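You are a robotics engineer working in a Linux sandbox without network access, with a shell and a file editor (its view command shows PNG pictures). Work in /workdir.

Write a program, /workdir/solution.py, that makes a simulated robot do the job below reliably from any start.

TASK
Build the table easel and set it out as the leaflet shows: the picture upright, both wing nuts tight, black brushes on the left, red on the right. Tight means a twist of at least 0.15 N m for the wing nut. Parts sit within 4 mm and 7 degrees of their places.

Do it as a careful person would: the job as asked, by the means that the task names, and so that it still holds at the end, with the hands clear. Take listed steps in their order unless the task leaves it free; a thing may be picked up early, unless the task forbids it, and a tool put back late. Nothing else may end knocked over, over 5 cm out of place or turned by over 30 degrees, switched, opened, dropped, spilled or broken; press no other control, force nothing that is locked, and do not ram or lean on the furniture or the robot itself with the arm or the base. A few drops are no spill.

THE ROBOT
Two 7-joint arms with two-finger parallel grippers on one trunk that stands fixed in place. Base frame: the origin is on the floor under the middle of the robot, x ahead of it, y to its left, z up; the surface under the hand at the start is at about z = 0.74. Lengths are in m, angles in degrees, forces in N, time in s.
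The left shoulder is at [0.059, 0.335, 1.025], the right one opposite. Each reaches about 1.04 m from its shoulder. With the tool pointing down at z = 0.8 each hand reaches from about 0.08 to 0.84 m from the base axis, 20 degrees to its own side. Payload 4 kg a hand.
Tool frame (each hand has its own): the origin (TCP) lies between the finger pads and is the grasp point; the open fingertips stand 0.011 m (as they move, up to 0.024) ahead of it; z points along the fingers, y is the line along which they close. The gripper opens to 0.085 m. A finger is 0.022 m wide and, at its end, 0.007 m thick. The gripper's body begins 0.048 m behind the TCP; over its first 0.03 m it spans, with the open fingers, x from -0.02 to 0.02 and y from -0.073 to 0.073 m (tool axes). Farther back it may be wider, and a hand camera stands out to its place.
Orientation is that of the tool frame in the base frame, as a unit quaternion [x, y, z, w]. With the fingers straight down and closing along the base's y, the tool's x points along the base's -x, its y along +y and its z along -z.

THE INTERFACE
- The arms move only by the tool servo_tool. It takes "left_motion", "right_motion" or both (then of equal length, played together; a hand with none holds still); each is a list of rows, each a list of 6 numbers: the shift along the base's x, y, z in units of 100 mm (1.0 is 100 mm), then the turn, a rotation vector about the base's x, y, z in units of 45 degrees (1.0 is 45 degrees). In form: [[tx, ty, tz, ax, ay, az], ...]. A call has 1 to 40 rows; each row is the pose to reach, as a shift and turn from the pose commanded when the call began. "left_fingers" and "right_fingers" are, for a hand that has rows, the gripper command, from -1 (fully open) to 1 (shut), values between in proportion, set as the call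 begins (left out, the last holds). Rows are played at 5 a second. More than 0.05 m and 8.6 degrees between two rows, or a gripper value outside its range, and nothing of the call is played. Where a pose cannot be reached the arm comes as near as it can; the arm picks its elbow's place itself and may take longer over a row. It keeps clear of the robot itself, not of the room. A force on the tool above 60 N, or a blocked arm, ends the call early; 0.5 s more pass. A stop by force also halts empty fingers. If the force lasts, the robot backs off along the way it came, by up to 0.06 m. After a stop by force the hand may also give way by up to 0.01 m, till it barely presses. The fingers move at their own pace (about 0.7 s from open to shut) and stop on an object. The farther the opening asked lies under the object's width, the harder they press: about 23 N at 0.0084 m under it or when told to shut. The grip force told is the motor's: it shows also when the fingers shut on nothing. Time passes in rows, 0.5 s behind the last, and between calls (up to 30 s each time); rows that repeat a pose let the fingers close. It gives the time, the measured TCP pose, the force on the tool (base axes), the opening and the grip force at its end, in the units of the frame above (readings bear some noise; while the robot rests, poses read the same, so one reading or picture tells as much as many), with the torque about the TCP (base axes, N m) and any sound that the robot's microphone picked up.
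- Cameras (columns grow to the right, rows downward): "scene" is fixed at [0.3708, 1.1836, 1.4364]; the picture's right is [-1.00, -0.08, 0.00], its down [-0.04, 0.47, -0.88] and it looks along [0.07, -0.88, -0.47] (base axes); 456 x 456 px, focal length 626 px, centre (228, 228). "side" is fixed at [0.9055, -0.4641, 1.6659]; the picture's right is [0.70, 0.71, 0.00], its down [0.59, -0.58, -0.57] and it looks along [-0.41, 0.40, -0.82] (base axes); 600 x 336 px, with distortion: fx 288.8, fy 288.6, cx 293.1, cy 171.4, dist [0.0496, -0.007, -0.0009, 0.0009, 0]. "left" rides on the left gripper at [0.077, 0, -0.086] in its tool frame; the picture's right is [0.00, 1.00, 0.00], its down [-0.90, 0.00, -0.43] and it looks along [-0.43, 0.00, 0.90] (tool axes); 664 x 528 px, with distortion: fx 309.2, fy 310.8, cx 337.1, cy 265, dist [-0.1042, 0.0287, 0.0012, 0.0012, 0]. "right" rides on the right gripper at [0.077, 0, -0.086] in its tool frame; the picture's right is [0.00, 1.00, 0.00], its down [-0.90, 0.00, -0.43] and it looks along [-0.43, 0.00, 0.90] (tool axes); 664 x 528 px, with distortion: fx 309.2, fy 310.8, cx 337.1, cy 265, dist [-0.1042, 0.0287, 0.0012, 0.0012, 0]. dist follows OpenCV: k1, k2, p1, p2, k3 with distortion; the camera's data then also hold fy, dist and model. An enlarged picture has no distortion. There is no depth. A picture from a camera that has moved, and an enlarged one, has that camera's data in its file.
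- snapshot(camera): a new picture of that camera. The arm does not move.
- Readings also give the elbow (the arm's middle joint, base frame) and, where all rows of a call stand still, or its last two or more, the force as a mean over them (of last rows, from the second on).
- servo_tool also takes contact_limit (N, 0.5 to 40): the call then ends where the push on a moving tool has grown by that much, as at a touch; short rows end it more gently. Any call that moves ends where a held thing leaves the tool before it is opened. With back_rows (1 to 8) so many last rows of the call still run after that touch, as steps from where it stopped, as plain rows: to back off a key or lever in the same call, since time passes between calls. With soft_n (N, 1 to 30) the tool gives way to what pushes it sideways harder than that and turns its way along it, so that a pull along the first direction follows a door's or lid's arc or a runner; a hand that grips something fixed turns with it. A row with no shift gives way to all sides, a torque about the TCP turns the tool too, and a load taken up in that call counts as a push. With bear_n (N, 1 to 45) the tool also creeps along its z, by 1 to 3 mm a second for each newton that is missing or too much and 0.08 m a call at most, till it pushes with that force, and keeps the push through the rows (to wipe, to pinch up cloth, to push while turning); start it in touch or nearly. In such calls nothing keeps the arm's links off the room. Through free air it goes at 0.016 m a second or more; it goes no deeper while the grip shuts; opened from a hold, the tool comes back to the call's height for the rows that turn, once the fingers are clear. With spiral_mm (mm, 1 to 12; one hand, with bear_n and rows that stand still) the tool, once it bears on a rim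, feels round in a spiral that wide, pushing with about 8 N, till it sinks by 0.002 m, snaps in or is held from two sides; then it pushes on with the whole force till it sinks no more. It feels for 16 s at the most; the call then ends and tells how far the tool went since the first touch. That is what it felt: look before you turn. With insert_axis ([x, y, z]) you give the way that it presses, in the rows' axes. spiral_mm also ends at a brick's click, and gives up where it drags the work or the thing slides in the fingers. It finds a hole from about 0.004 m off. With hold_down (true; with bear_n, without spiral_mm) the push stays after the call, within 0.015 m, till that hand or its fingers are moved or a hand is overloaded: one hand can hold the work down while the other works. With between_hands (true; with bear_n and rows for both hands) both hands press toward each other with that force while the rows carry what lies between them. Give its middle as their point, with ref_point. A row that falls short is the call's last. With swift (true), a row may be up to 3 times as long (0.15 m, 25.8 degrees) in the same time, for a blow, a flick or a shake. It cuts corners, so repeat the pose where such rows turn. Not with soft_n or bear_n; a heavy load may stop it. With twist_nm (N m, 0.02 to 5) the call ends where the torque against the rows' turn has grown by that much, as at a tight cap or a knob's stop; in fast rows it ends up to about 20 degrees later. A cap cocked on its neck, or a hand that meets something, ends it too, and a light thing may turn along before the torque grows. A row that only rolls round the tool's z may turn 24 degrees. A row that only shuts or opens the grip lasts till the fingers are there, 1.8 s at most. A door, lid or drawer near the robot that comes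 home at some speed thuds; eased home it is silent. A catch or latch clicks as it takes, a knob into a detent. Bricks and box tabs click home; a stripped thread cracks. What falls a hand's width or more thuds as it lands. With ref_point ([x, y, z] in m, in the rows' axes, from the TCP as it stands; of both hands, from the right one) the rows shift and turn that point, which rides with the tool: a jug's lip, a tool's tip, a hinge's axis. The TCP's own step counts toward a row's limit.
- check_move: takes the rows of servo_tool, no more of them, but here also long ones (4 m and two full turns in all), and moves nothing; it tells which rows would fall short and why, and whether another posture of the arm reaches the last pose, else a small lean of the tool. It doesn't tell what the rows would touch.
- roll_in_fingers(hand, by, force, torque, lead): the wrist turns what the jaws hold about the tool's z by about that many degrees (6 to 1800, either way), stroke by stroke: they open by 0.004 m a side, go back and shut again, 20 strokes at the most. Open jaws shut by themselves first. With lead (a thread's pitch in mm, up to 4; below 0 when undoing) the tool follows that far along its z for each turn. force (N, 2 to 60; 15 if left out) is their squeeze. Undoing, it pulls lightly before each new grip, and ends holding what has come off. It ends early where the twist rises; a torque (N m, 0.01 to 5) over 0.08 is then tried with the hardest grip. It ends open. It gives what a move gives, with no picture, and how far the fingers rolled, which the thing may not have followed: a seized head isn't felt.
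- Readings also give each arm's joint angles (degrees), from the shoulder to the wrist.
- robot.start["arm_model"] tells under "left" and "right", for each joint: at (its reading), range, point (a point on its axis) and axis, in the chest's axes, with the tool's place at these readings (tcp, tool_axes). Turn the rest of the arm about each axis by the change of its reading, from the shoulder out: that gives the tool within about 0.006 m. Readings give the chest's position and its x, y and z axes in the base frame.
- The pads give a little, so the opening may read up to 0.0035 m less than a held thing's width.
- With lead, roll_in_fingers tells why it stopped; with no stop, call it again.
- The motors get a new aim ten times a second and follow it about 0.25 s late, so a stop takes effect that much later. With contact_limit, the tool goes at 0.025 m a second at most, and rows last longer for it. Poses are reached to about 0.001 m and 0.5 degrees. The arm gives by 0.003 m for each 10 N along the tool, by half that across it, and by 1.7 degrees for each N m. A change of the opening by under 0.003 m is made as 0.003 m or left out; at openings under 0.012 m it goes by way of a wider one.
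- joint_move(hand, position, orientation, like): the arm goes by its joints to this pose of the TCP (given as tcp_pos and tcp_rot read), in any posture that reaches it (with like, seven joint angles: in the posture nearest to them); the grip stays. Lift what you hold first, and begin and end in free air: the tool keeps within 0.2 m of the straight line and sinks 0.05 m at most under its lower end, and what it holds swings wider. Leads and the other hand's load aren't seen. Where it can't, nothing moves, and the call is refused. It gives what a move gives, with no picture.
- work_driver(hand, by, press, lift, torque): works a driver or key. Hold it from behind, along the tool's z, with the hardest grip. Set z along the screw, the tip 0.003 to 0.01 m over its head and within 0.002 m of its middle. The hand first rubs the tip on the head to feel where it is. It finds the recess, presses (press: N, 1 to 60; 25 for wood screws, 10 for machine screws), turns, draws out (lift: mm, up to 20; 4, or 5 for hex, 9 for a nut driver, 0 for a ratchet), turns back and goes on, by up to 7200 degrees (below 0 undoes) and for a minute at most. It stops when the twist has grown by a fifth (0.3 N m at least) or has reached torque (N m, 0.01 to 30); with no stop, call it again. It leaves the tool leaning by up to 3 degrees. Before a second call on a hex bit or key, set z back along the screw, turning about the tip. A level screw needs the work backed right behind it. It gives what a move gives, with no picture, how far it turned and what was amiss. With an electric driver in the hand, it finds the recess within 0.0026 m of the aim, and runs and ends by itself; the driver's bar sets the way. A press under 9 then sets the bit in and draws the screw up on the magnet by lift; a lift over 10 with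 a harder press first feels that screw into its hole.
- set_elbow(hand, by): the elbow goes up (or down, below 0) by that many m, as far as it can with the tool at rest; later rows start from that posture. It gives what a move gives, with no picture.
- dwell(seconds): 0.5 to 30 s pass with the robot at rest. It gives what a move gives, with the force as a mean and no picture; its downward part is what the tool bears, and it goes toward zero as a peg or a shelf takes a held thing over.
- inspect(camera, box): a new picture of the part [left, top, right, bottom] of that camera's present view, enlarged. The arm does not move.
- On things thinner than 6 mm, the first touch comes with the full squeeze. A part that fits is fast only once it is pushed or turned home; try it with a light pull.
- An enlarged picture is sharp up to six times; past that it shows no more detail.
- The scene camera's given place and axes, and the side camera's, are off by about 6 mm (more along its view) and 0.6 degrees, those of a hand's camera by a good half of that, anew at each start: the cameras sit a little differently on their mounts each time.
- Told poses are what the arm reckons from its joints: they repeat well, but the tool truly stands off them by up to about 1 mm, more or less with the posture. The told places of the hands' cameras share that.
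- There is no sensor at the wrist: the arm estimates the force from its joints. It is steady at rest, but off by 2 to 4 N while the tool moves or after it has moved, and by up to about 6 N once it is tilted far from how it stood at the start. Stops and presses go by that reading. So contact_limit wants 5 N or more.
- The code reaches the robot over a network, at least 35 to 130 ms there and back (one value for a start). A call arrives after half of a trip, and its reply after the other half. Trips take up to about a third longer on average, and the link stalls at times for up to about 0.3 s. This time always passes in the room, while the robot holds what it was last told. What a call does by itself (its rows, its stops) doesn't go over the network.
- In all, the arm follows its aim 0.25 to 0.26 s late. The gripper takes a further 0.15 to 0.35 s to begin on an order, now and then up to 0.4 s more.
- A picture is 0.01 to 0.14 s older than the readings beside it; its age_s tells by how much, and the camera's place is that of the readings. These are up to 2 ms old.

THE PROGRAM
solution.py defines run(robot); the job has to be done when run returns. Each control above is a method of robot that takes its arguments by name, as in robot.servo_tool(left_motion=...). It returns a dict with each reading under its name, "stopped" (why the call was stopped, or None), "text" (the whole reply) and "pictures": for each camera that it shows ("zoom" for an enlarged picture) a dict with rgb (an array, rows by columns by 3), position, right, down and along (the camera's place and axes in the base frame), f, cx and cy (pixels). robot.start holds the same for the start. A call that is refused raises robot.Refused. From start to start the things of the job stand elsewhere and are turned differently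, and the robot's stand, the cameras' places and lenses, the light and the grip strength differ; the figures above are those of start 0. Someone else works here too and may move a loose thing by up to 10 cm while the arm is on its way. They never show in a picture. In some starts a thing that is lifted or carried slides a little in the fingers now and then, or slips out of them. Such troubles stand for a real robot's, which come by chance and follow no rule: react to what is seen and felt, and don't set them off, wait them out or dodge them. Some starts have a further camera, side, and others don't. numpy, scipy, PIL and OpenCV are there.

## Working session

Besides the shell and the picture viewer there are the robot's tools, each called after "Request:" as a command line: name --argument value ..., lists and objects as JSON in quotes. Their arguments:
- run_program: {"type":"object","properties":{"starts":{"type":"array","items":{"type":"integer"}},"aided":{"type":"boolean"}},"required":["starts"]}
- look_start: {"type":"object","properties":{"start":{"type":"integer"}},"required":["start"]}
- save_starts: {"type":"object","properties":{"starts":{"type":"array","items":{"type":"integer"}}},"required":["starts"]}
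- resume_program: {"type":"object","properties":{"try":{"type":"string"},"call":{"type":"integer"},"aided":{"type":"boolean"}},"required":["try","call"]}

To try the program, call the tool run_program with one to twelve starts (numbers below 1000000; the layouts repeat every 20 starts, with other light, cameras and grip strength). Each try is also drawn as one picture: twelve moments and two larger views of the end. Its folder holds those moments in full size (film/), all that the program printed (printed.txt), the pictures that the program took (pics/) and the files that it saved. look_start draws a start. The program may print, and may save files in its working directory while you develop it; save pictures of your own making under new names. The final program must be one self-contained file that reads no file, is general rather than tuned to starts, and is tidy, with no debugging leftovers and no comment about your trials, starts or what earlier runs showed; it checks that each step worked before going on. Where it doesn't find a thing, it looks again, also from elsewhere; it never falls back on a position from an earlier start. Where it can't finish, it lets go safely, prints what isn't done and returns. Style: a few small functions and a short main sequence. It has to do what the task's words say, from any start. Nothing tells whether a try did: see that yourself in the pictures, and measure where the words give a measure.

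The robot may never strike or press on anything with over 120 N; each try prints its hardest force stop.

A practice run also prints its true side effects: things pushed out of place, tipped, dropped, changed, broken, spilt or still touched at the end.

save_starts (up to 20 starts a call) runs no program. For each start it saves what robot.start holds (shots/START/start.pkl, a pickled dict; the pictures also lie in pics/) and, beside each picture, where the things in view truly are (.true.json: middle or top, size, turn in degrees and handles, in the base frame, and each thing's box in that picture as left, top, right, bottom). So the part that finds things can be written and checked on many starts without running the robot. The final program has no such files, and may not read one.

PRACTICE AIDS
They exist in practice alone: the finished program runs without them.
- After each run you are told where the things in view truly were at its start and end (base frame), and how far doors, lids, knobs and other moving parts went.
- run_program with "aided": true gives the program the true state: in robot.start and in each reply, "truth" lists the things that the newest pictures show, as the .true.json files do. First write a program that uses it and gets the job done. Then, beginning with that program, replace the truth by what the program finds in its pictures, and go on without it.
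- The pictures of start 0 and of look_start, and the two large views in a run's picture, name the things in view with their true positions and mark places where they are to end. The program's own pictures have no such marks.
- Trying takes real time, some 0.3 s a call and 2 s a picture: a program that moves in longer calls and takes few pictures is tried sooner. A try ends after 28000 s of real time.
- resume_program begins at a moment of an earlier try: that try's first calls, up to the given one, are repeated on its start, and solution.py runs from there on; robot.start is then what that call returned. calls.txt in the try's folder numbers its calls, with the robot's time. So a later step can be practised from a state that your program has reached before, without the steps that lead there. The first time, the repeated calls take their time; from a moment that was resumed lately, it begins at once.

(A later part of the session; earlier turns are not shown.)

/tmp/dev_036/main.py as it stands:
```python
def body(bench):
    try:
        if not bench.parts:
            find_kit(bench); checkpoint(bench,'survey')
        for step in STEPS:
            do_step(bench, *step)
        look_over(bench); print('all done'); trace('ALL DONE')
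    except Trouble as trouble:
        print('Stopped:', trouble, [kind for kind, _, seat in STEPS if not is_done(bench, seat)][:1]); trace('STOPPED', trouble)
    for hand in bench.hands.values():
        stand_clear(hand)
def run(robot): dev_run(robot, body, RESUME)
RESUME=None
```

View /workdir/runs/037_start108/film.png

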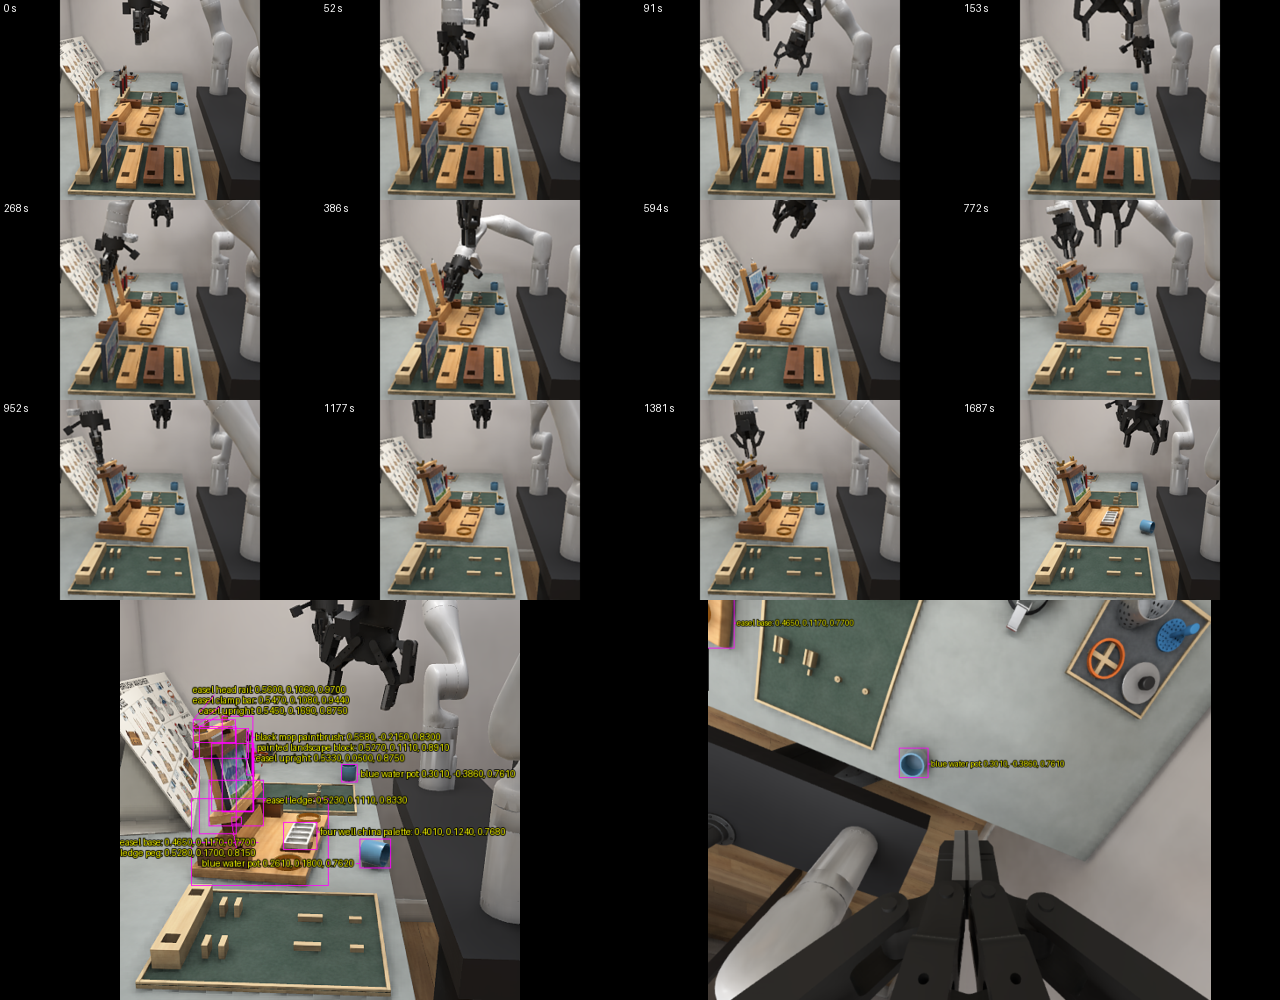

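```bash
cd /workdir; cat dev/devtail.py dev/main.py; cat dev/k_job.py; ls runs/037_start108/pics | tail -30; wc runs/037_start108/printed.txt
```

```text
import pickle, time, re, sys
np.set_printoptions(precision=2, suppress=True, linewidth=200)
def fmt(v):
    if isinstance(v, np.ndarray) and v.shape == (4, 4):
        return '<%s|%s>' % (' '.join('%.1f' % x for x in v[:3, 3] * 1000), ' '.join('%.1f' % x for x in turn_of(v)))
    if isinstance(v, (float, np.floating)): return '%.3g' % v
    return str(v)
class Spy:
    def __init__(self, robot):
        self.r = robot; self.n = 0; self.t = robot.start.get('time', 0); self.views = []
        self.start = robot.start; self.Refused = robot.Refused; self.last = robot.start
    def odd(self, name, text):
        text = text.replace('the force on the tool changed by as much as was asked', 'TOUCH').replace("; the commanded pose now lies on the row's line, as far along as the tool got", '')
        trace('  *', name, text[:400])
    def __getattr__(self, name):
        def call(**kw):
            r = getattr(self.r, name)(**kw); self.n += 1; self.t = r.get('time', self.t)
            if 'time' in r: self.last = r
            if self.n > 2700 or time.time() - T0 > 9000: raise RuntimeError('dev guard')
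            odd = [l for l in r.get('text', '').split('\n') if l.strip() and not re.match(r'(time|left_|right_|chest|head pan|picture|Picture|\w+ joints allow)', l.strip())]
            if odd and name not in ('snapshot', 'inspect'): self.odd(name, ' / '.join(odd))
            return r
        return call
SPY = None
T0 = time.time()
LOGF = []
STIFF = []
def trace(*a):
    LOGF.append('[%d %.0fs] ' % (SPY.n if SPY else 0, SPY.t if SPY else 0) + ' '.join(fmt(v) for v in a))
    if not SPY: print(LOGF[-1])
def state_of(bench, full=False):
    return dict(lost=[{k: v for k, v in vars(p).items() if k != 'shape'} for p in bench.lost], parts=[{k: v for k, v in vars(p).items() if k != 'shape'} for p in bench.parts], clutter=bench.clutter, strays=np.float32(bench.strays) if full else None, gaps=np.float32(bench.gaps) if full else None,
                hands={s: dict(mount=h.mount.copy(), bias=h.bias, pose=h.pose, hold=h.hold, taken=h.taken, width=h.width, opening=h.opening, joints=h.joints,
                               load=bench.parts.index(h.load) if h.load else None) for s, h in bench.hands.items()})
def restore(bench, st):
    bench.parts = []
    for d in st['parts']:
        p = Part(d['kind'], d['pose']); vars(p).update(d); bench.parts.append(p); p.pose = p.pose.copy(); p.pose[:3, :3] = Rotation.from_matrix(p.pose[:3, :3]).as_matrix()
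    bench.clutter = st['clutter']; bench.lost = []
    for d in st.get('lost', []):
        p = Part(d['kind'], d['pose']); vars(p).update(d); bench.lost.append(p)
    for p, d in zip(bench.parts, st['parts']):
        if 'fast' not in d: p.fast = p.seat is not None
    if st.get('strays') is not None: bench.strays = st['strays'].astype(float); bench.gaps = st['gaps'] if 'gaps' in st else bench.distances(bench.strays)
    for s, d in st['hands'].items():
        h = bench.hands[s]; h.mount[:] = d['mount']; h.bias, h.pose, h.hold = d['bias'], d['pose'], d['hold']
        h.taken = d.get('taken'); h.width = d.get('width', 0)
        h.load = bench.parts[d['load']] if d['load'] is not None else None
STATES = {}
LOOKS = []
_look = Hand.look
def look(self, *a, **k):
    v = _look(self, *a, **k)
    LOOKS.append(dict(n=SPY.n, side=self.side, screens=v.screens, state=state_of(self.bench)))
    return v
Hand.look = look
def checkpoint(bench, name):
    STATES[SPY.n] = state_of(bench, True); trace('=== checkpoint', name)
def dev_run(robot, body, resume=None):
    global SPY
    SPY = Spy(robot)
    if resume:
        old = pickle.load(open('/workdir/runs/%s/dev.pkl' % resume[0], 'rb'))
        SPY.start = {**old['start'], **{k: v for k, v in robot.start.items() if k != 'pictures'}}
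        SPY.start['pictures'] = old['start']['pictures']; SPY.start['arm_model'] = old['start']['arm_model']; SPY.n = resume[1]
        STATES.update({k: v for k, v in old['states'].items() if k <= resume[1]})
    t0 = time.time()
    try:
        bench = Bench(SPY)
        if resume: restore(bench, old['states'][resume[-1]]); STATES[resume[1]] = old['states'][resume[-1]]
        body(bench)
    except Exception:
        import traceback; e = traceback.format_exc(); trace('EXC', ' < '.join(re.findall(r'line (\d+, in \w+)', e)[::-1][:6]), e.strip().split('\n')[-1]); print(LOGF[-1][-300:])
    trace('real', time.time() - t0, 'cpu', time.process_time()); print(LOGF[-1])
    open('log.txt', 'w').write('\n'.join(LOGF) + '\n')
    pickle.dump(dict(start=SPY.start, states=STATES, looks=LOOKS, stiff=STIFF), open('dev.pkl', 'wb'))
def body(bench):
    try:
        if not bench.parts:
            find_kit(bench); checkpoint(bench,'survey'); bring_within_reach(bench); checkpoint(bench,'near')
        for step in STEPS:
            do_step(bench, *step)
        look_over(bench); print('all done'); trace('ALL DONE')
    except Trouble as trouble:
        print('Stopped:', trouble, [kind for kind, _, seat in STEPS if not is_done(bench, seat)][:1]); trace('STOPPED', trouble)
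    for hand in bench.hands.values():
        stand_clear(hand)
def run(robot): dev_run(robot, body, RESUME)
RESUME=None


# ----------------------------------------------------------------------------------------------
# The job
# ----------------------------------------------------------------------------------------------
PATIENCE = 45       # how many moves a step may take
FAR = 0.545         # with the base farther ahead than this, the arms barely reach down on the wing nuts

# The leaflet's steps: the kind of part, its colour, and its seat in the base's frame.
STEPS = [
    ('upright', None, FOOT @ at(0, -60)), ('upright', None, FOOT @ at(0, 60)),
    ('peg', None, FOOT @ at(-9, 60, 50)), ('peg', None, FOOT @ at(-9, -60, 50)),
    ('ledge', None, FOOT @ at(-7, 0, 57)), ('picture', None, FOOT @ at(-15.5, 0, 73)),
    ('clamp bar', None, FOOT @ at(-7, 0, 178)), ('head rail', None, FOOT @ at(0, 0, 205)),
    ('washer', None, FOOT @ at(0, 60, 215)), ('washer', None, FOOT @ at(0, -60, 215)),
    ('nut', None, FOOT @ at(0, 60, 217)), ('nut', None, FOOT @ at(0, -60, 217)),
    ('palette', None, at(-64.2, 0, 18.4)), ('pot', None, at(-62.2, 112.2, 18.4)), ('pot', None, at(-62.2, -112.2, 18.4)),
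    ('brush', 'black', at(72, 128.2, 18.4)), ('brush', 'black', at(18, 128.2, 18.4)),
    ('brush', 'red', at(72, -128.2, 18.4)), ('brush', 'red', at(18, -128.2, 18.4)),
]


def bring_within_reach(bench):
    """Draws a base that stands far off nearer, for the sake of the wing nuts. The job can go on without."""
    if bench.base.pose[0, 3] > FAR:
        with contextlib.suppress(Trouble):
            draw_near(bench)
        free_hands(bench)


def loose_parts(bench, kind, colour):
    """The parts of that kind that are still to be built in. If none is known, one is searched for."""
    parts = [part for part in bench.all(kind) if part.seat is None and part.colour == colour]
    if not parts:
        near = bench.all('small tray')[0] if kind in LOOSE else bench.base
        parts = [Part(kind, find(bench, kind, place_of(near.pose), bench.strays))]
        parts[0].colour = colour
        bench.add(parts[0])
    return parts


def refind(bench, part, seat):
    """Looks for a part that slipped or has been moved: in its seat, where it lay, and then round where it was last."""
    last, part.fast = part.middle, False
    bench.parts.append(part)
    if seat is not None:
        home = seat_of(bench, seat)
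        if np.linalg.norm(np.cross(place_of(part.pose) - place_of(home), home[:3, :3] @ HANDLING[part.kind].way)) < 0.012:
            part.pose, part.seat = home @ at(z=4 * (part.kind == 'nut')), seat
            if is_at_seat(bench, part):
                return
    part.pose, part.seat, enough = part.lay, None, PLAIN + CHANCE.get(part.kind, 0)
    if np.linalg.norm((part.middle - last)[:2]) < 0.06 and see_lying(bench, part, view_of(bench, part)) > enough:
        return
    bench.parts.remove(part)
    near = np.array([*last[:2], TABLE])
    pose, support = examine(bench, part.kind, shift(*near)) if FOOTPRINTS[part.kind][1] < 100 else (None, 0)
    part.pose = pose if support > PLAIN else find(bench, part.kind, near)
    part.lay, part.failed = part.pose, part.failed * bool(apart(part.pose, part.lay)[0] < 0.01)
    bench.add(part)


def in_the_way(bench, part, seat):
    """A loose pot or nut without which the part could go to the seat, or None."""
    for other in [other for other in bench.parts if other.kind in LOOSE and other.seat is None and other is not part]:
        bench.parts.remove(other)
        hand = plan_seat(bench, part, seat_of(bench, seat))[1]
        bench.parts.append(other)
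        if hand:
            return other
    return None


def set_aside(bench, part, seat, holder):
    """Sets a part down elsewhere: if it is wanted for a seat, in a handier way for that."""
    _, hand, grip, goal = plan_rest(bench, part, seat if seat is None else seat_of(bench, seat), holder)
    if not (hand or holder):
        return push(bench, part)
    if not hand:
        _, hand, grip, goal = plan_release(bench, holder)
    if not hand:
        raise Trouble(f'there is no place within reach for the {part.kind}')
    if not holder:
        take(hand, part, grip, placing(goal, grip))
    set_down(hand, goal)
    checkpoint(bench, 'set down ' + part.kind)


def move_part(bench, parts, seat, holder):
    """Puts one of the parts in the seat or, if no grip serves for that, sets it or what hinders it aside."""
    plans = [(plan_seat(bench, part, seat_of(bench, seat), holder), part) for part in parts]
    (_, hand, grip, goal), part = min(plans, key=lambda option: option[0][0])
    if hand and not (holder and holder.misses > 1):
        if not holder:
            take(hand, part, grip, placing(goal, grip))
        return put_in(hand, seat, goal.turned)
    hindrance = None if holder else in_the_way(bench, part, seat)
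    return set_aside(bench, hindrance, None, None) if hindrance else set_aside(bench, part, seat, holder)


def make_fast(bench, part):
    """Tightens a nut. Any other part is checked by eye: from where the hand is or, in doubt, from two sides."""
    hand = min(bench.hands.values(), key=lambda hand: np.linalg.norm(place_of(hand.felt) - part.middle))
    if part.kind == 'nut':
        run_down(bench, part, hand)
    elif not (part.kind != 'picture' and plainly_sits(bench, part, hand.look()) or is_at_seat(bench, part)):
        raise Lost(part)
    part.fast = part.seat is not None
    checkpoint(bench, 'done ' + part.kind)


def advance(bench, kind, colour, seat):
    """Does the next thing that one of the leaflet's steps needs."""
    holder = next((hand for hand in bench.hands.values() if hand.load), None)
    if holder:
        see_held(holder)
        if holder.load.kind == kind:
            move_part(bench, [holder.load], seat, holder)
        else:
            set_aside(bench, holder.load, None, holder)
    elif bench.lost:
        part = bench.lost.pop()
        refind(bench, part, seat if part.kind == kind else None)
    elif bench.seated(seat):
        make_fast(bench, bench.seated(seat))
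    else:
        move_part(bench, loose_parts(bench, kind, colour), seat, None)


def free_hands(bench):
    """After a trouble: draws the hands back from whatever they are near."""
    for hand in bench.hands.values():
        hand.pose = hand.felt
        if hand.gap_finder()(hand.pose) < ROOM - 5 * MM:
            if hand.load:
                hand.go(moved(hand.pose, 0.015 * Z), step=0.005, contact_limit=12)
            else:
                hand.fingers(max(hand.opening, 0.024))
                hand.back_off(0.04)


def untangle(bench):
    """Parks the hands in whichever order works, at the last through strained postures too."""
    for bearable, hand in itertools.product((BEARABLE, 2 * BEARABLE, np.inf), bench.hands.values()):
        hand.bearable = bearable
        try:
            with contextlib.suppress(Cramped):
                hand.park()
        finally:
            hand.bearable = BEARABLE


def is_done(bench, seat):
    return bool(bench.seated(seat)) and bench.seated(seat).fast


def do_step(bench, kind, colour, seat):
    """Works on one of the leaflet's steps till it is done."""
    troubles, shaken = [], False
    for _ in range(PATIENCE):
        if is_done(bench, seat):
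            return
        try:
            if shaken:
                shaken = False
                free_hands(bench)
                if isinstance(troubles[-1], Cramped):
                    untangle(bench)
            advance(bench, kind, colour, seat)
        except Trouble as trouble:
            trace('TROUBLE', kind, trouble)
            troubles, shaken = troubles + [trouble], True
            if sum(isinstance(other, Missing) for other in troubles) > 2:
                raise
            if isinstance(trouble, Lost) and trouble.part in bench.parts:
                bench.parts.remove(trouble.part)
                bench.lost.append(trouble.part)
            checkpoint(bench, 'trouble')
    raise troubles[-1] if troubles else Trouble(f'the {kind} could not be brought to its seat')


def look_over(bench):
    """Checks once more the parts that merely stand in their seats, and puts back any that has left it."""
    for kind, colour, seat in sorted(STEPS, key=lambda step: step[2][1, 3]):
        if kind in ('palette', 'pot', 'brush'):
            bench.seated(seat).fast = False
            do_step(bench, kind, colour, seat)
    picture = bench.all('picture')[0]
    seat, seen = picture.seat, is_at_seat(bench, picture)
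    picture.seat, picture.fast = seat, seen and abs((inv(seat_of(bench, seat)) @ picture.pose)[1, 3]) < 4 * MM
    if not picture.fast:
        raise Trouble('the picture has shifted under the clamp bar')


def stand_clear(hand):
    """Sets down what the hand may still hold, and takes it away from the work."""
    for _ in range(3):
        try:
            free_hands(hand.bench)
            if hand.load:
                goal = plan(hand.bench, hand.load, rest_goals(hand.bench, hand.load), hand)[3] or plan_release(hand.bench, hand)[3]
                set_down(hand, goal or Goal(moved(hand.load.pose, (TABLE - corners_of(hand.load.boxes)[:, 2].min()) * Z)))
            return hand.park()
        except Trouble as trouble:
            print(f'The {hand.side} hand: {trouble}.')
            with contextlib.suppress(Trouble):
                untangle(hand.bench)


def run(robot):
    bench = Bench(robot)
    try:
        find_kit(bench)
        bring_within_reach(bench)
        for step in STEPS:
            do_step(bench, *step)
        look_over(bench)
    except Trouble as trouble:
        print(f'Stopped: {trouble}. Not done:', ', '.join(kind for kind, _, seat in STEPS if not is_done(bench, seat)))
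    for hand in bench.hands.values():
        stand_clear(hand)
882_zoom.json
882_zoom.png
883_left.json
883_left.png
886_left.json
886_left.png
888_zoom.json
888_zoom.png
889_zoom.json
889_zoom.png
907_left.json
907_left.png
908_zoom.json
908_zoom.png
910_zoom.json
910_zoom.png
921_zoom.json
921_zoom.png
934_zoom.json
934_zoom.png
946_zoom.json
946_zoom.png
958_zoom.json
958_zoom.png
970_zoom.json
970_zoom.png
983_zoom.json
983_zoom.png
995_zoom.json
995_zoom.png
0 0 0 runs/037_start108/printed.txt
```

```bash
cd /workdir; ls runs/037_start108/pics | grep png | sort -n | tail -14; ls -la --time-style=full-iso runs/037_start108/ runs/037_start111 | head -30; ls -la --time-style=full-iso runs/037_start108/pics | sort -k9 -n | tail -8; cat dev/h_seeing.py
```

```text
1098_right.png
1101_right.png
1103_zoom.png
1104_zoom.png
1110_zoom.png
1115_right.png
1118_zoom.png
1123_zoom.png
1129_zoom.png
1136_zoom.png
1139_left.png
1140_left.png
1142_left.png
1144_left.png
runs/037_start108/:
total 1332
drwxr-xr-x   4 agent agent    4096 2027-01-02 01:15:23.469106143 +0000 .
drwxr-xr-x 113 agent agent    4096 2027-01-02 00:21:52.044952617 +0000 ..
-rw-r--r--   1 agent agent   24700 1970-01-01 00:00:00.000000000 +0000 calls.txt
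drwxr-xr-x   2 agent agent    4096 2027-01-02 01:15:19.873105972 +0000 film
-rw-r--r--   1 agent agent 1150544 1970-01-01 00:00:00.000000000 +0000 film.png
drwxr-xr-x   2 agent agent   20480 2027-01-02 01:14:44.569104284 +0000 pics
-rw-r--r--   1 agent agent       0 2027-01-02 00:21:50.825137395 +0000 printed.txt
-rw-r--r--   1 agent agent  145119 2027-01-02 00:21:50.329100965 +0000 solution.py

runs/037_start111:
total 337856
drwxr-xr-x   4 agent agent      4096 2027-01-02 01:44:09.793188673 +0000 .
drwxr-xr-x 113 agent agent      4096 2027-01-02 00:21:52.044952617 +0000 ..
-rw-r--r--   1 agent agent     34420 1970-01-01 00:00:00.000000000 +0000 calls.txt
-rw-r--r--   1 agent agent 344436443 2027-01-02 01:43:27.397186646 +0000 dev.pkl
drwxr-xr-x   2 agent agent      4096 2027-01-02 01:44:09.217188645 +0000 film
-rw-r--r--   1 agent agent   1228651 1970-01-01 00:00:00.000000000 +0000 film.png
-rw-r--r--   1 agent agent     69181 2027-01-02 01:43:27.040846624 +0000 log.txt
drwxr-xr-x   2 agent agent     20480 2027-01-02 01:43:23.893186478 +0000 pics
-rw-r--r--   1 agent agent        44 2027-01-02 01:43:27.037186629 +0000 printed.txt
-rw-r--r--   1 agent agent    145119 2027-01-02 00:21:51.585089007 +0000 solution.py
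-rw-r--r-- 1 agent agent    277 1970-01-01 00:00:00.000000000 +0000 1139_left.json
-rw-r--r-- 1 agent agent 450936 1970-01-01 00:00:00.000000000 +0000 1139_left.png
-rw-r--r-- 1 agent agent    278 1970-01-01 00:00:00.000000000 +0000 1140_left.json
-rw-r--r-- 1 agent agent 452535 1970-01-01 00:00:00.000000000 +0000 1140_left.png
-rw-r--r-- 1 agent agent    277 1970-01-01 00:00:00.000000000 +0000 1142_left.json
-rw-r--r-- 1 agent agent 457355 1970-01-01 00:00:00.000000000 +0000 1142_left.png
-rw-r--r-- 1 agent agent    280 1970-01-01 00:00:00.000000000 +0000 1144_left.json
-rw-r--r-- 1 agent agent 448129 1970-01-01 00:00:00.000000000 +0000 1144_left.png


# ----------------------------------------------------------------------------------------------
# Keeping track of the parts by eye
# ----------------------------------------------------------------------------------------------
def shape_of(parts, frame, radius=np.inf):
    """The parts as one shape about the frame, with their edges near it."""
    shape = Shape()
    for part in parts:
        shape.include(part.shape, inv(frame) @ part.pose)
    return shape.within(radius)


def see_group(bench, views, parts, frame, spread, changes=None, radius=np.inf):
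    """Corrects the poses of parts that are one body, from their edges near the frame. Gives the views' support."""
    shape, screens = shape_of(parts, frame, radius), bench.screens(*parts)
    if changes is None:
        pose, support = refine(views, shape, frame, spread, screens=screens)
    else:
        pose, support = relocate(views, shape, frame, spread, changes, screens)
    trace('  group', parts[0].kind, len(parts), radius, inv(frame) @ pose, support)
    for part in parts if support > 0.3 else ():
        part.pose = pose @ inv(frame) @ part.pose
    return support


def see_lying(bench, part, view):
    """Corrects the pose of a part that lies about where it was last seen. Gives the view's support."""
    turning = min(15, 600 / FOOTPRINTS[part.kind][1])
    return see_group(bench, [view], [part], shift(*part.middle), (2, 2, 1, 0.4, 0.4, turning / 2),
                     grid((7, 1), (7, 1), None, None, None, (turning, turning / 3)))


def see_held(hand):
    """Looks at the load and corrects how it sits in the fingers. Tells whether it has slid."""
    if hand.blind:
        return False
    corners = corners_of(hand.load.boxes)
    view = hand.look(np.r_[corners, corners - 0.02 * Z, around(hand.felt, 0.015)])
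    pads, screens = hand.felt @ at(z=12), hand.bench.screens()
    shape, spread = Shape().include(hand.load.shape, at(z=-12) @ hand.taken), (1.2, 0.3, 1.2, 0.3, 1, 0.3)
    down = -pads[2, :3] * (1, 0, 1)
    slides = np.array([at(*down * way) @ ry(angle) for way in range(-8, 36) for angle in range(-12, 13, 2)])
    pose, support = relocate([view], shape, pads, spread, slides, screens)
    if support < 0.65:
        pose, support = relocate([view], shape, pose, spread, grid((14, 2), None, (14, 2), None, (45, 2.5)), screens)
    trace('held', hand.load.kind, inv(pads) @ pose, support)
    hand.hold = inv(hand.felt) @ pose @ at(z=-12) @ hand.taken
    hand.load.pose = hand.felt @ hand.hold
    distance, angle = apart(pads, pose)
    if distance > 4 * MM or angle > 4:
        trace('SLID')
        hand.taken = hand.hold
    return hand.taken is hand.hold


def see_easel(bench, *views):
    """Corrects the pose of the base and of the uprights, which lean in their sockets. Gives the views' support."""
    base = bench.base
    level = shift(*base.pose[:2, 3], (base.pose[2, 3] + TABLE) / 2) @ rz(yaw_of(base.pose)) @ inv(base.pose)
    for part in bench.built:
        part.pose = level @ part.pose
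    support = see_group(bench, views, bench.built, base.pose, (2, 2, 1, 0.4, 0.4, 0.7))
    for reach, enough in ((6, 0.7), (24, 0.45)):
        if support < enough:
            support = see_group(bench, views, bench.built, base.pose, (2, 2, 1, 0.4, 0.4, 0.7),
                                grid((reach, reach / 8), (reach, reach / 8), None, None, None, (reach / 3, reach / 12)))
    rack = [part for part in bench.built[1:] if support > 0.3 and (part.kind == 'upright' or is_on_uprights(part.seat))]
    if any(part.kind == 'head rail' for part in rack):
        see_group(bench, views, rack, base.pose @ FOOT, (0.4, 0.4, 0.3, 0.4, 0.6, 0.6),
                  grid(None, None, None, (1.2, 0.3), (1.8, 0.3), (2, 1)))
        return support
    rests = [inv(seat_of(bench, part.seat)) @ part.pose for part in rack[2:]]
    for part in rack[:2]:
        socket = base.pose @ part.seat
        lean = turn(np.degrees(np.cross(Z, carry(inv(socket) @ part.pose, 0.2 * Z) / 0.2)))
        guess = socket @ lean @ rz(yaw_of(inv(socket) @ part.pose))
        pose, seen = relocate(views, part.shape, guess, (0.4, 0.4, 0.3, 0.6, 0.6, 0.5),
                              grid(None, None, None, (1.8, 0.3), (1.8, 0.3)), bench.screens(part))
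        part.pose = pose if seen > 0.58 else guess
        trace('  upright', inv(socket) @ pose, seen)
    for part, rest in zip(rack[2:], rests):
        part.pose = seat_of(bench, part.seat) @ rest
    return support


def upright_at(bench, seat):
    return min(bench.all('upright'), key=lambda part: abs(part.seat[1, 3] - seat[1, 3]))


def see_stud(bench, view, seat):
    """Corrects the pose of the upright under the seat from the tip of its screw, which has play in the head rail."""
    upright = upright_at(bench, seat)
    shape, tip = stud_shape(24), upright.pose @ STUD
    guess = search([view], shape, tip, grid((3, 0.25), (3, 0.25)), 0.3)[0]
    pose, support = refine([view], shape, guess, (1, 1, 0.1, 0, 0, 0), (0.6, 0.4, 0.3))
    trace('  stud', inv(tip) @ pose, support)
    if support > 0.5:
        upright.pose = pose @ inv(STUD)


def is_on_uprights(seat):
    local = carry(inv(FOOT), place_of(seat))
    return abs(local[0]) < 0.02 and local[2] > 0.03


def seat_of(bench, seat):
    """Where a seat of the base's frame is now. Those on the uprights lean with the nearest one, or with both."""
    uprights = [part for part in bench.all('upright') if part.seat is not None and part.seat[1, 3] * seat[1, 3] > -1e-4]
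    if not is_on_uprights(seat):
        return bench.base.pose @ seat
    tops = [carry(part.pose, 0.2 * Z) for part in sorted(uprights, key=lambda part: part.seat[1, 3])]
    up = unit(sum(part.pose[:3, 2] for part in uprights))
    ahead = unit(np.cross(tops[1] - tops[0] if len(tops) == 2 else bench.base.pose[:3, 1], up))
    rack = shift(*np.mean([place_of(part.pose) for part in uprights], axis=0))
    rack[:3, :3] = np.c_[ahead, np.cross(up, ahead), up]
    return rack @ shift(y=-np.mean([part.seat[1, 3] for part in uprights])) @ inv(FOOT) @ seat


def view_of(bench, part, unlike=None):
    """A close view of where the part is thought to be."""
    hand, corners = nearest_hand(bench, part.middle), corners_of(part.boxes)
    leans = (45, 30, 55, 10) if part.kind == 'picture' and part.seat is not None else LOOK_LEANS
    return hand.go_and_look(part.middle, 0.27 + np.ptp(corners, axis=0).max() / 2, leans=leans, unlike=unlike,
                            points=np.r_[corners, around(shift(*part.middle), 0.07)])


def is_near(pose, other):
    distance, angle = apart(pose, other)
    return distance < 2.6 * MM and angle < 4


def plainly_sits(bench, part, view):
    """Tells whether one view leaves no doubt that the part is in its seat."""
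    see_easel(bench, view)
    pose, support = refine([view], part.shape, part.pose, np.full(6, 1.5), screens=bench.screens(part))
    trace('seated', part.kind, inv(part.pose) @ pose, support)
    return support > 0.78 and is_near(pose, part.pose)


def is_at_seat(bench, part):
    """Looks from two sides whether the part is at its seat. One that stands askew and can be lifted counts as loose again."""
    views = [view_of(bench, part)]
    views.append(view_of(bench, part, views[0]))
    see_easel(bench, *views)
    changes = {'nut': grid(None, None, (6, 2), None, None, (90, 7.5)), 'picture': grid((4, 2), (12, 2))}
    pose, support = relocate(views, part.shape, part.pose, np.full(6, 1.5),
                             changes.get(part.kind, grid((10, 2), (10, 2), (6, 3))), bench.screens(part))
    trace('seated2', part.kind, inv(part.pose) @ pose, support)
    if support > SURE and part.kind in ('picture', 'palette', 'pot') and not is_near(pose, part.pose):
        part.pose, part.lay, part.seat = pose, pose, None
    elif support > SURE and part.kind == 'nut':
        part.pose = pose
    return support > SURE


def look_across(hand):
    """Has a free hand look at the uprights, which the other's load may hide from its own camera."""
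    with contextlib.suppress(Trouble):
        hand.fingers(FULL_OPENING)
        see_easel(hand.bench, hand.go_and_look(carry(hand.bench.base.pose @ FOOT, 0.17 * Z), 0.33, leans=(45, 55, 30, 65)))
    hand.park()


def find_easel(hand):
    """Looks at the whole easel, and searches for it if it has been moved."""
    bench, base = hand.bench, hand.bench.base
    view = hand.go_and_look(carry(base.pose, (0, 0, 0.05)), 0.42)
    if see_easel(bench, view) < 0.5:
        guess = search([view], base.shape, base.pose, grid((110, 4), (110, 4), None, None, None, (30, 3)), 4)[0]
        change = locate([view], base.shape, guess, 6, 3)[0] @ inv(base.pose)
        for part in bench.built:
            part.pose = change @ part.pose
        if see_easel(bench, view) < 0.4:
            raise Trouble('the easel is not to be seen')
```

```bash
cd /workdir; cat dev/f_survey.py
```

```text
# ----------------------------------------------------------------------------------------------
# Finding things
# ----------------------------------------------------------------------------------------------
SURE = 0.64         # the least support with which a part counts as seen
PLAIN = 0.75        # and with which there is no need to look further
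CELL = 0.002
CELLS = np.stack(np.meshgrid(np.arange(0.1, 1.05, CELL), np.arange(-0.8, 0.8, CELL), [0.0], indexing='ij'), -1)[:, :, 0]


def top_view(view, height):
    """The view's colours at the cells of a level plane, the table's grey as 1, and which cells it shows."""
    points = CELLS + height * Z
    pixels = view.project(points)
    colours = view.sample(view.rgb, pixels).astype(np.float32) + 4
    shown = view.inside(pixels) & ~hidden_cells(view, height, view.screens)
    return colours / view.grey, shown


def hidden_cells(view, height, boxes):
    """The cells of a level plane that the boxes hide from the view."""
    eye, mask = place_of(view.pose), np.zeros(CELLS.shape[:2], np.uint8)
    for corners in corners_of(boxes).reshape(-1, 8, 3):
        if height < corners[:, 2].max() and corners[:, 2].min() < eye[2]:
            cast = eye + (corners - eye) * (eye[2] - height) / np.clip(eye[2] - corners[:, 2:], 0.005, eye[2] - height)
            cv2.fillConvexPoly(mask, cv2.convexHull(np.round((cast - CELLS[0, 0])[:, 1::-1] / CELL).astype(np.int32)), 1)
    return mask > 0


def is_wood(colours):
    return colours[..., 0] > 1.28 * colours[..., 2]


def is_felt(colours):
    return (colours[..., 1] > 1.05 * colours[..., 0]) & (colours[..., 1] > 0.95 * colours[..., 2]) & (colours[..., 0] < 0.6)


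def vote(views, height, test):
    """For each cell, the share of the views that show it which find the test true."""
    tops = [top_view(view, height) for view in views]
    return sum(shown & test(colours) for colours, shown in tops) / np.maximum(1, sum(shown for _, shown in tops))


def rectangles(votes, size, band, yaws, count):
    """Where rectangles lie that have the votes in a band inside their outline and none outside, the best first."""
    offsets = np.stack(np.meshgrid(*[np.arange(-110, 111) * CELL] * 2, [0.0], indexing='ij'), -1)[:, :, 0]
    scores = []
    for yaw in yaws:
        over = (np.abs(carry(rz(-yaw), offsets))[..., :2] - np.array(size) / 2).max(axis=2)
        inner, border = (over < 0) & (over > -band), (over >= 0) & (over < 0.014)
        kernel = inner / inner.sum() - border / border.sum()
        scores.append(cv2.filter2D(np.float32(votes), -1, kernel, borderType=cv2.BORDER_CONSTANT))
    best, turns, found = np.max(scores, axis=0), np.argmax(scores, axis=0), []
    while len(found) < count and best.max() > 0.02:
        cell = np.unravel_index(best.argmax(), best.shape)
        found.append(shift(*CELLS[cell] + TABLE * Z) @ rz(yaws[turns[cell]]))
        trace('  rectangle', found[-1], best.max())
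        best[np.linalg.norm(CELLS - CELLS[cell], axis=2) < max(0.025, 0.4 * max(size))] = 0
    return found


def locate(views, shape, guess, reach, turning, screens=NO_BOXES):
    """A shape that lies flat within reach mm and turning degrees of the guess: its pose and the views' support."""
    step = max(1.0, reach / 8)
    pose, _ = search(views, shape, guess, grid((reach, step), (reach, step), None, None, None, (turning, step * 0.6)), step, screens)
    return refine(views, shape, pose, (step * 2, step * 2, 0.3, 0.05, 0.05, step), (step + 1, 2, 1, 0.7), screens)


def find_base(bench, views):
    """The base is the wooden rectangle that has its edges."""
    guesses = rectangles(vote(views, 0.76, is_wood), (0.2, 0.3), 0.1, range(-40, 41, 2), 3)
    changes = grid((21, 3), (21, 3), None, None, None, (4, 2))
    fits = [search([view], SHAPES['base'], guess, changes, 3) for guess in guesses for view in views]
    if not fits:
        raise Trouble('the base was not found')
    trace('bases', np.array([fit[1] for fit in fits]))
    bench.parts.append(Part('base', max(fits, key=lambda fit: fit[1])[0]))


def calibrate(hand):
    """Finds how the hand's camera sits on its mount, from its fingers and from views of the base all round."""
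    base, views, places = hand.bench.base, [], []
    first, way = hand.yaw, np.sign(hand.joints[6])
    for yaw, distance, leans in ((140, 0.32, (10, 25, -5)), (80, 0.26, (30, 15, 0)), (20, 0.3, (15, 30, 0))):
        views.append(hand.go_and_look(carry(base.pose, (0, 0, 0.03)), distance, first + way * (yaw + np.array([0, 25])), leans))
        pose, _ = search(views[-1:], base.shape, base.pose, grid((22, 2), (22, 2), (8, 8), None, None, (3, 1.5)), 2)
        places.append(place_of(refine(views[-1:], base.shape, pose, (4, 4, 8, 0.3, 0.3, 2), (4, 3, 2, 1))[0]))
    terms = np.concatenate([np.c_[np.eye(3)[:, :2], -view.pose[:3, :3]] for view in views])
    solution = np.linalg.lstsq(terms, np.concatenate(places - base.pose[2, 3] * Z), rcond=None)[0]
    hand.mount[:3] += solution[2:] / MM
    guess = shift(*solution[:2], base.pose[2, 3]) @ rz(yaw_of(pose))
    base.pose, support = refine(views, base.shape, guess, (3, 3, 0.3, 0.02, 0.02, 2), (3, 2, 1.5, 1, 0.7),
                                fingers=pad_shape(hand.opening))
    trace('calibrate', hand.side, hand.mount, base.pose, support)
    if support < 0.5:
        raise Trouble('the base does not look as it should')
    return views


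def find_tray(bench, hand, kind, middle, views):
    """The tray on that hand's side of the base, and the parts packed in it."""
    beside = (CELLS[..., 1] - bench.base.pose[1, 3]) * SIDES[hand.side] > 0.2
    full = Shape().include(SHAPES[kind], np.eye(4))
    for name, place in PACKED[kind]:
        full.include(SHAPES[name], place)
    for guess in rectangles(vote(views, 0.748, is_felt) * beside, (0.26, 0.22), 0.02, range(-40, 41, 2), 2):
        view = hand.go_and_look(place_of(guess), 0.42)
        guesses = candidates([view], full, guess @ at(-middle), grid((78, 3), (15, 3), None, None, None, (4, 2)), 2.5, count=5)
        pose, support = max((locate([view], full, pose, 6, 2) for pose, _ in guesses), key=lambda fit: fit[1])
        trace(kind, pose, support)
        if support > 0.5:
            bench.parts += [Part(kind, pose)] + [Part(name, pose @ place) for name, place in PACKED[kind]]
            return view
    raise Trouble(f'the {kind} was not found')


def points_of(scans):
    """The points that the scans show on and above the table."""
    points = np.concatenate([stereo(views[0], *others) for views in scans for others in (views[1:], views[:0:-1])])
    return points[((points[:, :3] > (0.14, -0.8, TABLE - 0.012)) & (points[:, :3] < (1.05, 0.8, 1.05))).all(axis=1)]


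def chroma_match(kind, colours):
    """From 0 to 1, how well each colour suits the kind of part."""
    if kind not in CHROMAS:
        return np.ones(len(colours))
    return np.exp(-0.5 * ((-np.diff(np.log(colours)) - CHROMAS[kind]) ** 2).sum(axis=1) / 0.13 ** 2)


def leads(bench, kind, points, near, count):
    """Places where points of the part's colour make a patch of about its size, with nothing tall on it."""
    def tally(weights):
        cells = [np.append(values, values[-1] + CELL) - CELL / 2 for values in (CELLS[:, 0, 0], CELLS[0, :, 1])]
        return np.histogram2d(points[:, 0], points[:, 1], cells, weights=weights)[0]
    low = points[:, 2] < TABLE + 0.075
    weights = low * np.clip(bench.distances(points) / 0.012 - 0.25, 0, 1) ** 2 * (0.06 + chroma_match(kind, points[:, 3:]))
    votes = np.minimum(cv2.GaussianBlur(tally(weights), (0, 0), 1.5), 1)
    votes /= 1 + 3 * cv2.blur(tally(~low * 1.0), (35, 35)) + (np.linalg.norm((CELLS - near)[..., :2], axis=2) / 0.5) ** 2
    width, length = FOOTPRINTS[kind]
    return rectangles(votes, np.array([width + 8, length + 8]) * MM, 0.02, range(0, 180, 6 if length > 100 else 45), count)


def bedded(bench, frame, length):
    """The frame raised and sloped so that a thing of that length along its y lies on whatever is there."""
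    steps = np.linspace(-0.5, 0.5, 30) * length * MM
    heights = bench.floor(carry(frame, np.outer(steps, Y))) - frame[2, 3]
    slopes = (heights[15:, None] - heights[:15]) / (steps[15:, None] - steps[:15])
    middles = heights[:15] - slopes * steps[:15]
    return frame @ shift(z=middles.max()) @ rx(np.degrees(np.arctan(slopes.flat[middles.argmax()])))


def recognise(bench, kind, lead, views):
    """The pose in which the part, lying in any way about the lead, suits the views best, and their support."""
    shape, screens, length = SHAPES[kind], bench.screens(), FOOTPRINTS[kind][1]
    if length > 100:
        frames = [bedded(bench, lead, length) @ rz(yaw) for yaw in (0, 180)]
        changes, blur = grid((14, 2), (34, 2), None, None, None, (8, 2)), 2.0
        rocks = grid((6, 2), None, (8, 2), None, (24, 4))
    else:
        floors = np.unique(np.round(bench.floor(around(lead, 0.012)), 3))
        frames = [moved(lead, (floor - TABLE) * Z) @ rz(yaw) for floor in floors for yaw in range(0, 360, 15)]
        changes, blur = grid((13.5, 1.5), (13.5, 1.5)), 1.3
        rocks = grid((3, 1.5), (3, 1.5), (4, 2), (20, 10), (20, 10))
    guesses = [(*search(views[:1], shape, frame @ rest, inv(rest) @ changes @ rest, blur, screens), index)
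               for index, rest in enumerate(RESTS[kind]) for frame in frames]
    guesses = [guess for index in range(len(RESTS[kind]))
               for guess in sorted(guesses, key=lambda guess: -guess[1] * (guess[2] == index))[:3]]
    spread = np.repeat((3, min(10, 400 / length)), 3)
    fits = [(*refine(views, shape, pose, spread, (4, 3, 2, 1.5, 1, 0.7), screens), index) for pose, _, index in guesses]
    fits = sorted(fits, key=lambda fit: 0.01 * fit[2] - fit[1])[:3]
    fits += [(*refine(views, shape, guess, spread, (2, 1, 0.7), screens), index) for pose, _, index in fits
             for guess, _ in candidates(views, shape, pose, inv(RESTS[kind][index]) @ rocks @ RESTS[kind][index], 1.2, screens)]
    fits = sorted(fits, key=lambda fit: 0.01 * fit[2] - fit[1])[:4]
    return max(((pose, credit(bench, kind, pose, views) - 0.02 * bool(index)) for pose, _, index in fits), key=lambda fit: fit[1])


def credit(bench, kind, pose, views):
    """The support for a part at the pose, each view by itself, less where it has the wrong colour or has misled before."""
    shape, screens, supports, colours = SHAPES[kind], bench.screens(), [], []
    for view in views:
        pixels = view.project(carry(pose, view.contour(shape, pose, screens)[0]))
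        if len(pixels) > 24:
            inner = view.sample(view.rgb, 0.85 * pixels + 0.15 * pixels.mean(axis=0))
            colours.append(chroma_match(kind, (inner + 4.0) / view.grey).mean())
            supports.append(refine([view], shape, pose, np.repeat((1, 100 / FOOTPRINTS[kind][1]), 3), (1.5, 1, 0.7), screens)[1])
    trace('recognise', kind, pose, np.array(supports), np.array(colours), clearance(pose @ shape.boxes, np.concatenate([screens, bench.table])) * 1000)
    if not supports or clearance(pose @ shape.boxes, np.concatenate([screens, bench.table])) < -4 * MM:
        return 0.0
    misled = sum(other == kind and np.linalg.norm(place - place_of(pose)) < 0.02 for other, place in bench.finds)
    return np.mean(supports) - CHANCE.get(kind, 0) - 0.1 * (max(colours) < HUES.get(kind, 0.08)) - 0.03 * min(misled, 3)


def nearest_hand(bench, place):
    hand = bench.hands['left' if place[1] > 0 else 'right']
    hand.other.park()
    hand.fingers(FULL_OPENING)
    return hand


def examine(bench, kind, lead):
    """Looks closely at a lead from two sides. Gives the pose that suits the part best there, and its support."""
    hand, radius = nearest_hand(bench, place_of(lead)), FOOTPRINTS[kind][1] * MM / 2 + 0.02
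    views = [hand.go_and_look(place_of(lead), 0.27 + radius / 2, points=around(lead, radius))]
    views.append(hand.go_and_look(place_of(lead), 0.27 + radius / 2, points=around(lead, radius), unlike=views[0]))
    return recognise(bench, kind, lead, views)


def find(bench, kind, near, points=None, scans=13):
    """Finds a part that the bench does not know of: among the points, else in new scans ever farther from near."""
    places = [np.array([x, y, TABLE]) for x in (0.35, 0.55, 0.75) for y in (-0.5, -0.2, 0.1, 0.4)]
    places = [near] + sorted(places, key=lambda place: np.linalg.norm(place - near))
    tried, best = [], (None, SURE)
    for place in [None] * (points is not None) + places[:scans]:
        with contextlib.suppress(Trouble):
            if place is not None:
                hand = nearest_hand(bench, place)
                hand.go_and_look(place, 0.4)
                points = points_of([hand.scan()])
            for lead in leads(bench, kind, points, near, 4):
                if best[1] < PLAIN and sum(apart(lead, other)[0] < 0.015 for other in tried) < 2:
                    tried.append(lead)
                    best = max(best, examine(bench, kind, lead), key=lambda fit: fit[1])
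        if best[0] is not None:
            bench.finds.append((kind, place_of(best[0])))
            return best[0]
    raise Missing(f'the {kind} was not found')


def survey(bench, aside):
    """Finds all the parts, and whatever else stands about, with the hands that far out to the sides."""
    scans, bench.parts = [], []
    for side, hand in bench.hands.items():
        hand.other.park()
        hand.mount[:] = 0
        for ahead, tilt in ((0.35, 0), (0.57, 12)):
            hand.travel_to_easiest([shift(ahead, aside * SIDES[side], 1.15) @ pointing(yaw, tilt) for yaw in (0, -15, 15)])
            scans.append(hand.scan())
    bench.note(points_of(scans))
    views = [views[0] for views in scans]
    find_base(bench, views)
    for side, kind, middle in (('left', 'wood tray', -35), ('right', 'small tray', -23)):
        bench.hands[side].other.park()
        views += calibrate(bench.hands[side])
        views.append(find_tray(bench, bench.hands[side], kind, middle, views))
        check_packed(bench, kind, views[-1])
    bench.note(points_of(scans))
    for kind in sorted(2 * LOOSE, reverse=True):
        with contextlib.suppress(Missing):
            bench.add(Part(kind, find(bench, kind, place_of(bench.all('small tray')[0].pose), bench.strays, scans=0)))


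def find_kit(bench):
    """Surveys the table, and again from other places if that fails."""
    for aside in (0.24, 0.14, 0.34):
        try:
            return survey(bench, aside)
        except Trouble as trouble:
            trace('SURVEY', trouble)
            failure = trouble
    raise failure


def check_packed(bench, kind, view):
    """Keeps those of a tray's parts that the view shows in their places."""
    for part in bench.parts[-len(PACKED[kind]):]:
        pose, support = refine([view], part.shape, part.pose, (2, 2, 0.4, 0.4, 0.4, 1.5), screens=bench.screens(part))
        trace('packed', part.kind, inv(part.pose) @ pose, support)
        if part.kind == 'brush':
            colour = np.median(view.sample(view.rgb, view.project(carry(part.pose, np.outer(np.arange(50, 105, 5) * MM, Z)))), axis=0)
            part.colour = 'red' if colour[0] > 1.4 * colour[1] + 10 else 'black'
            trace(part.colour, colour)
        if support < 0.3:
            bench.parts.remove(part)
```

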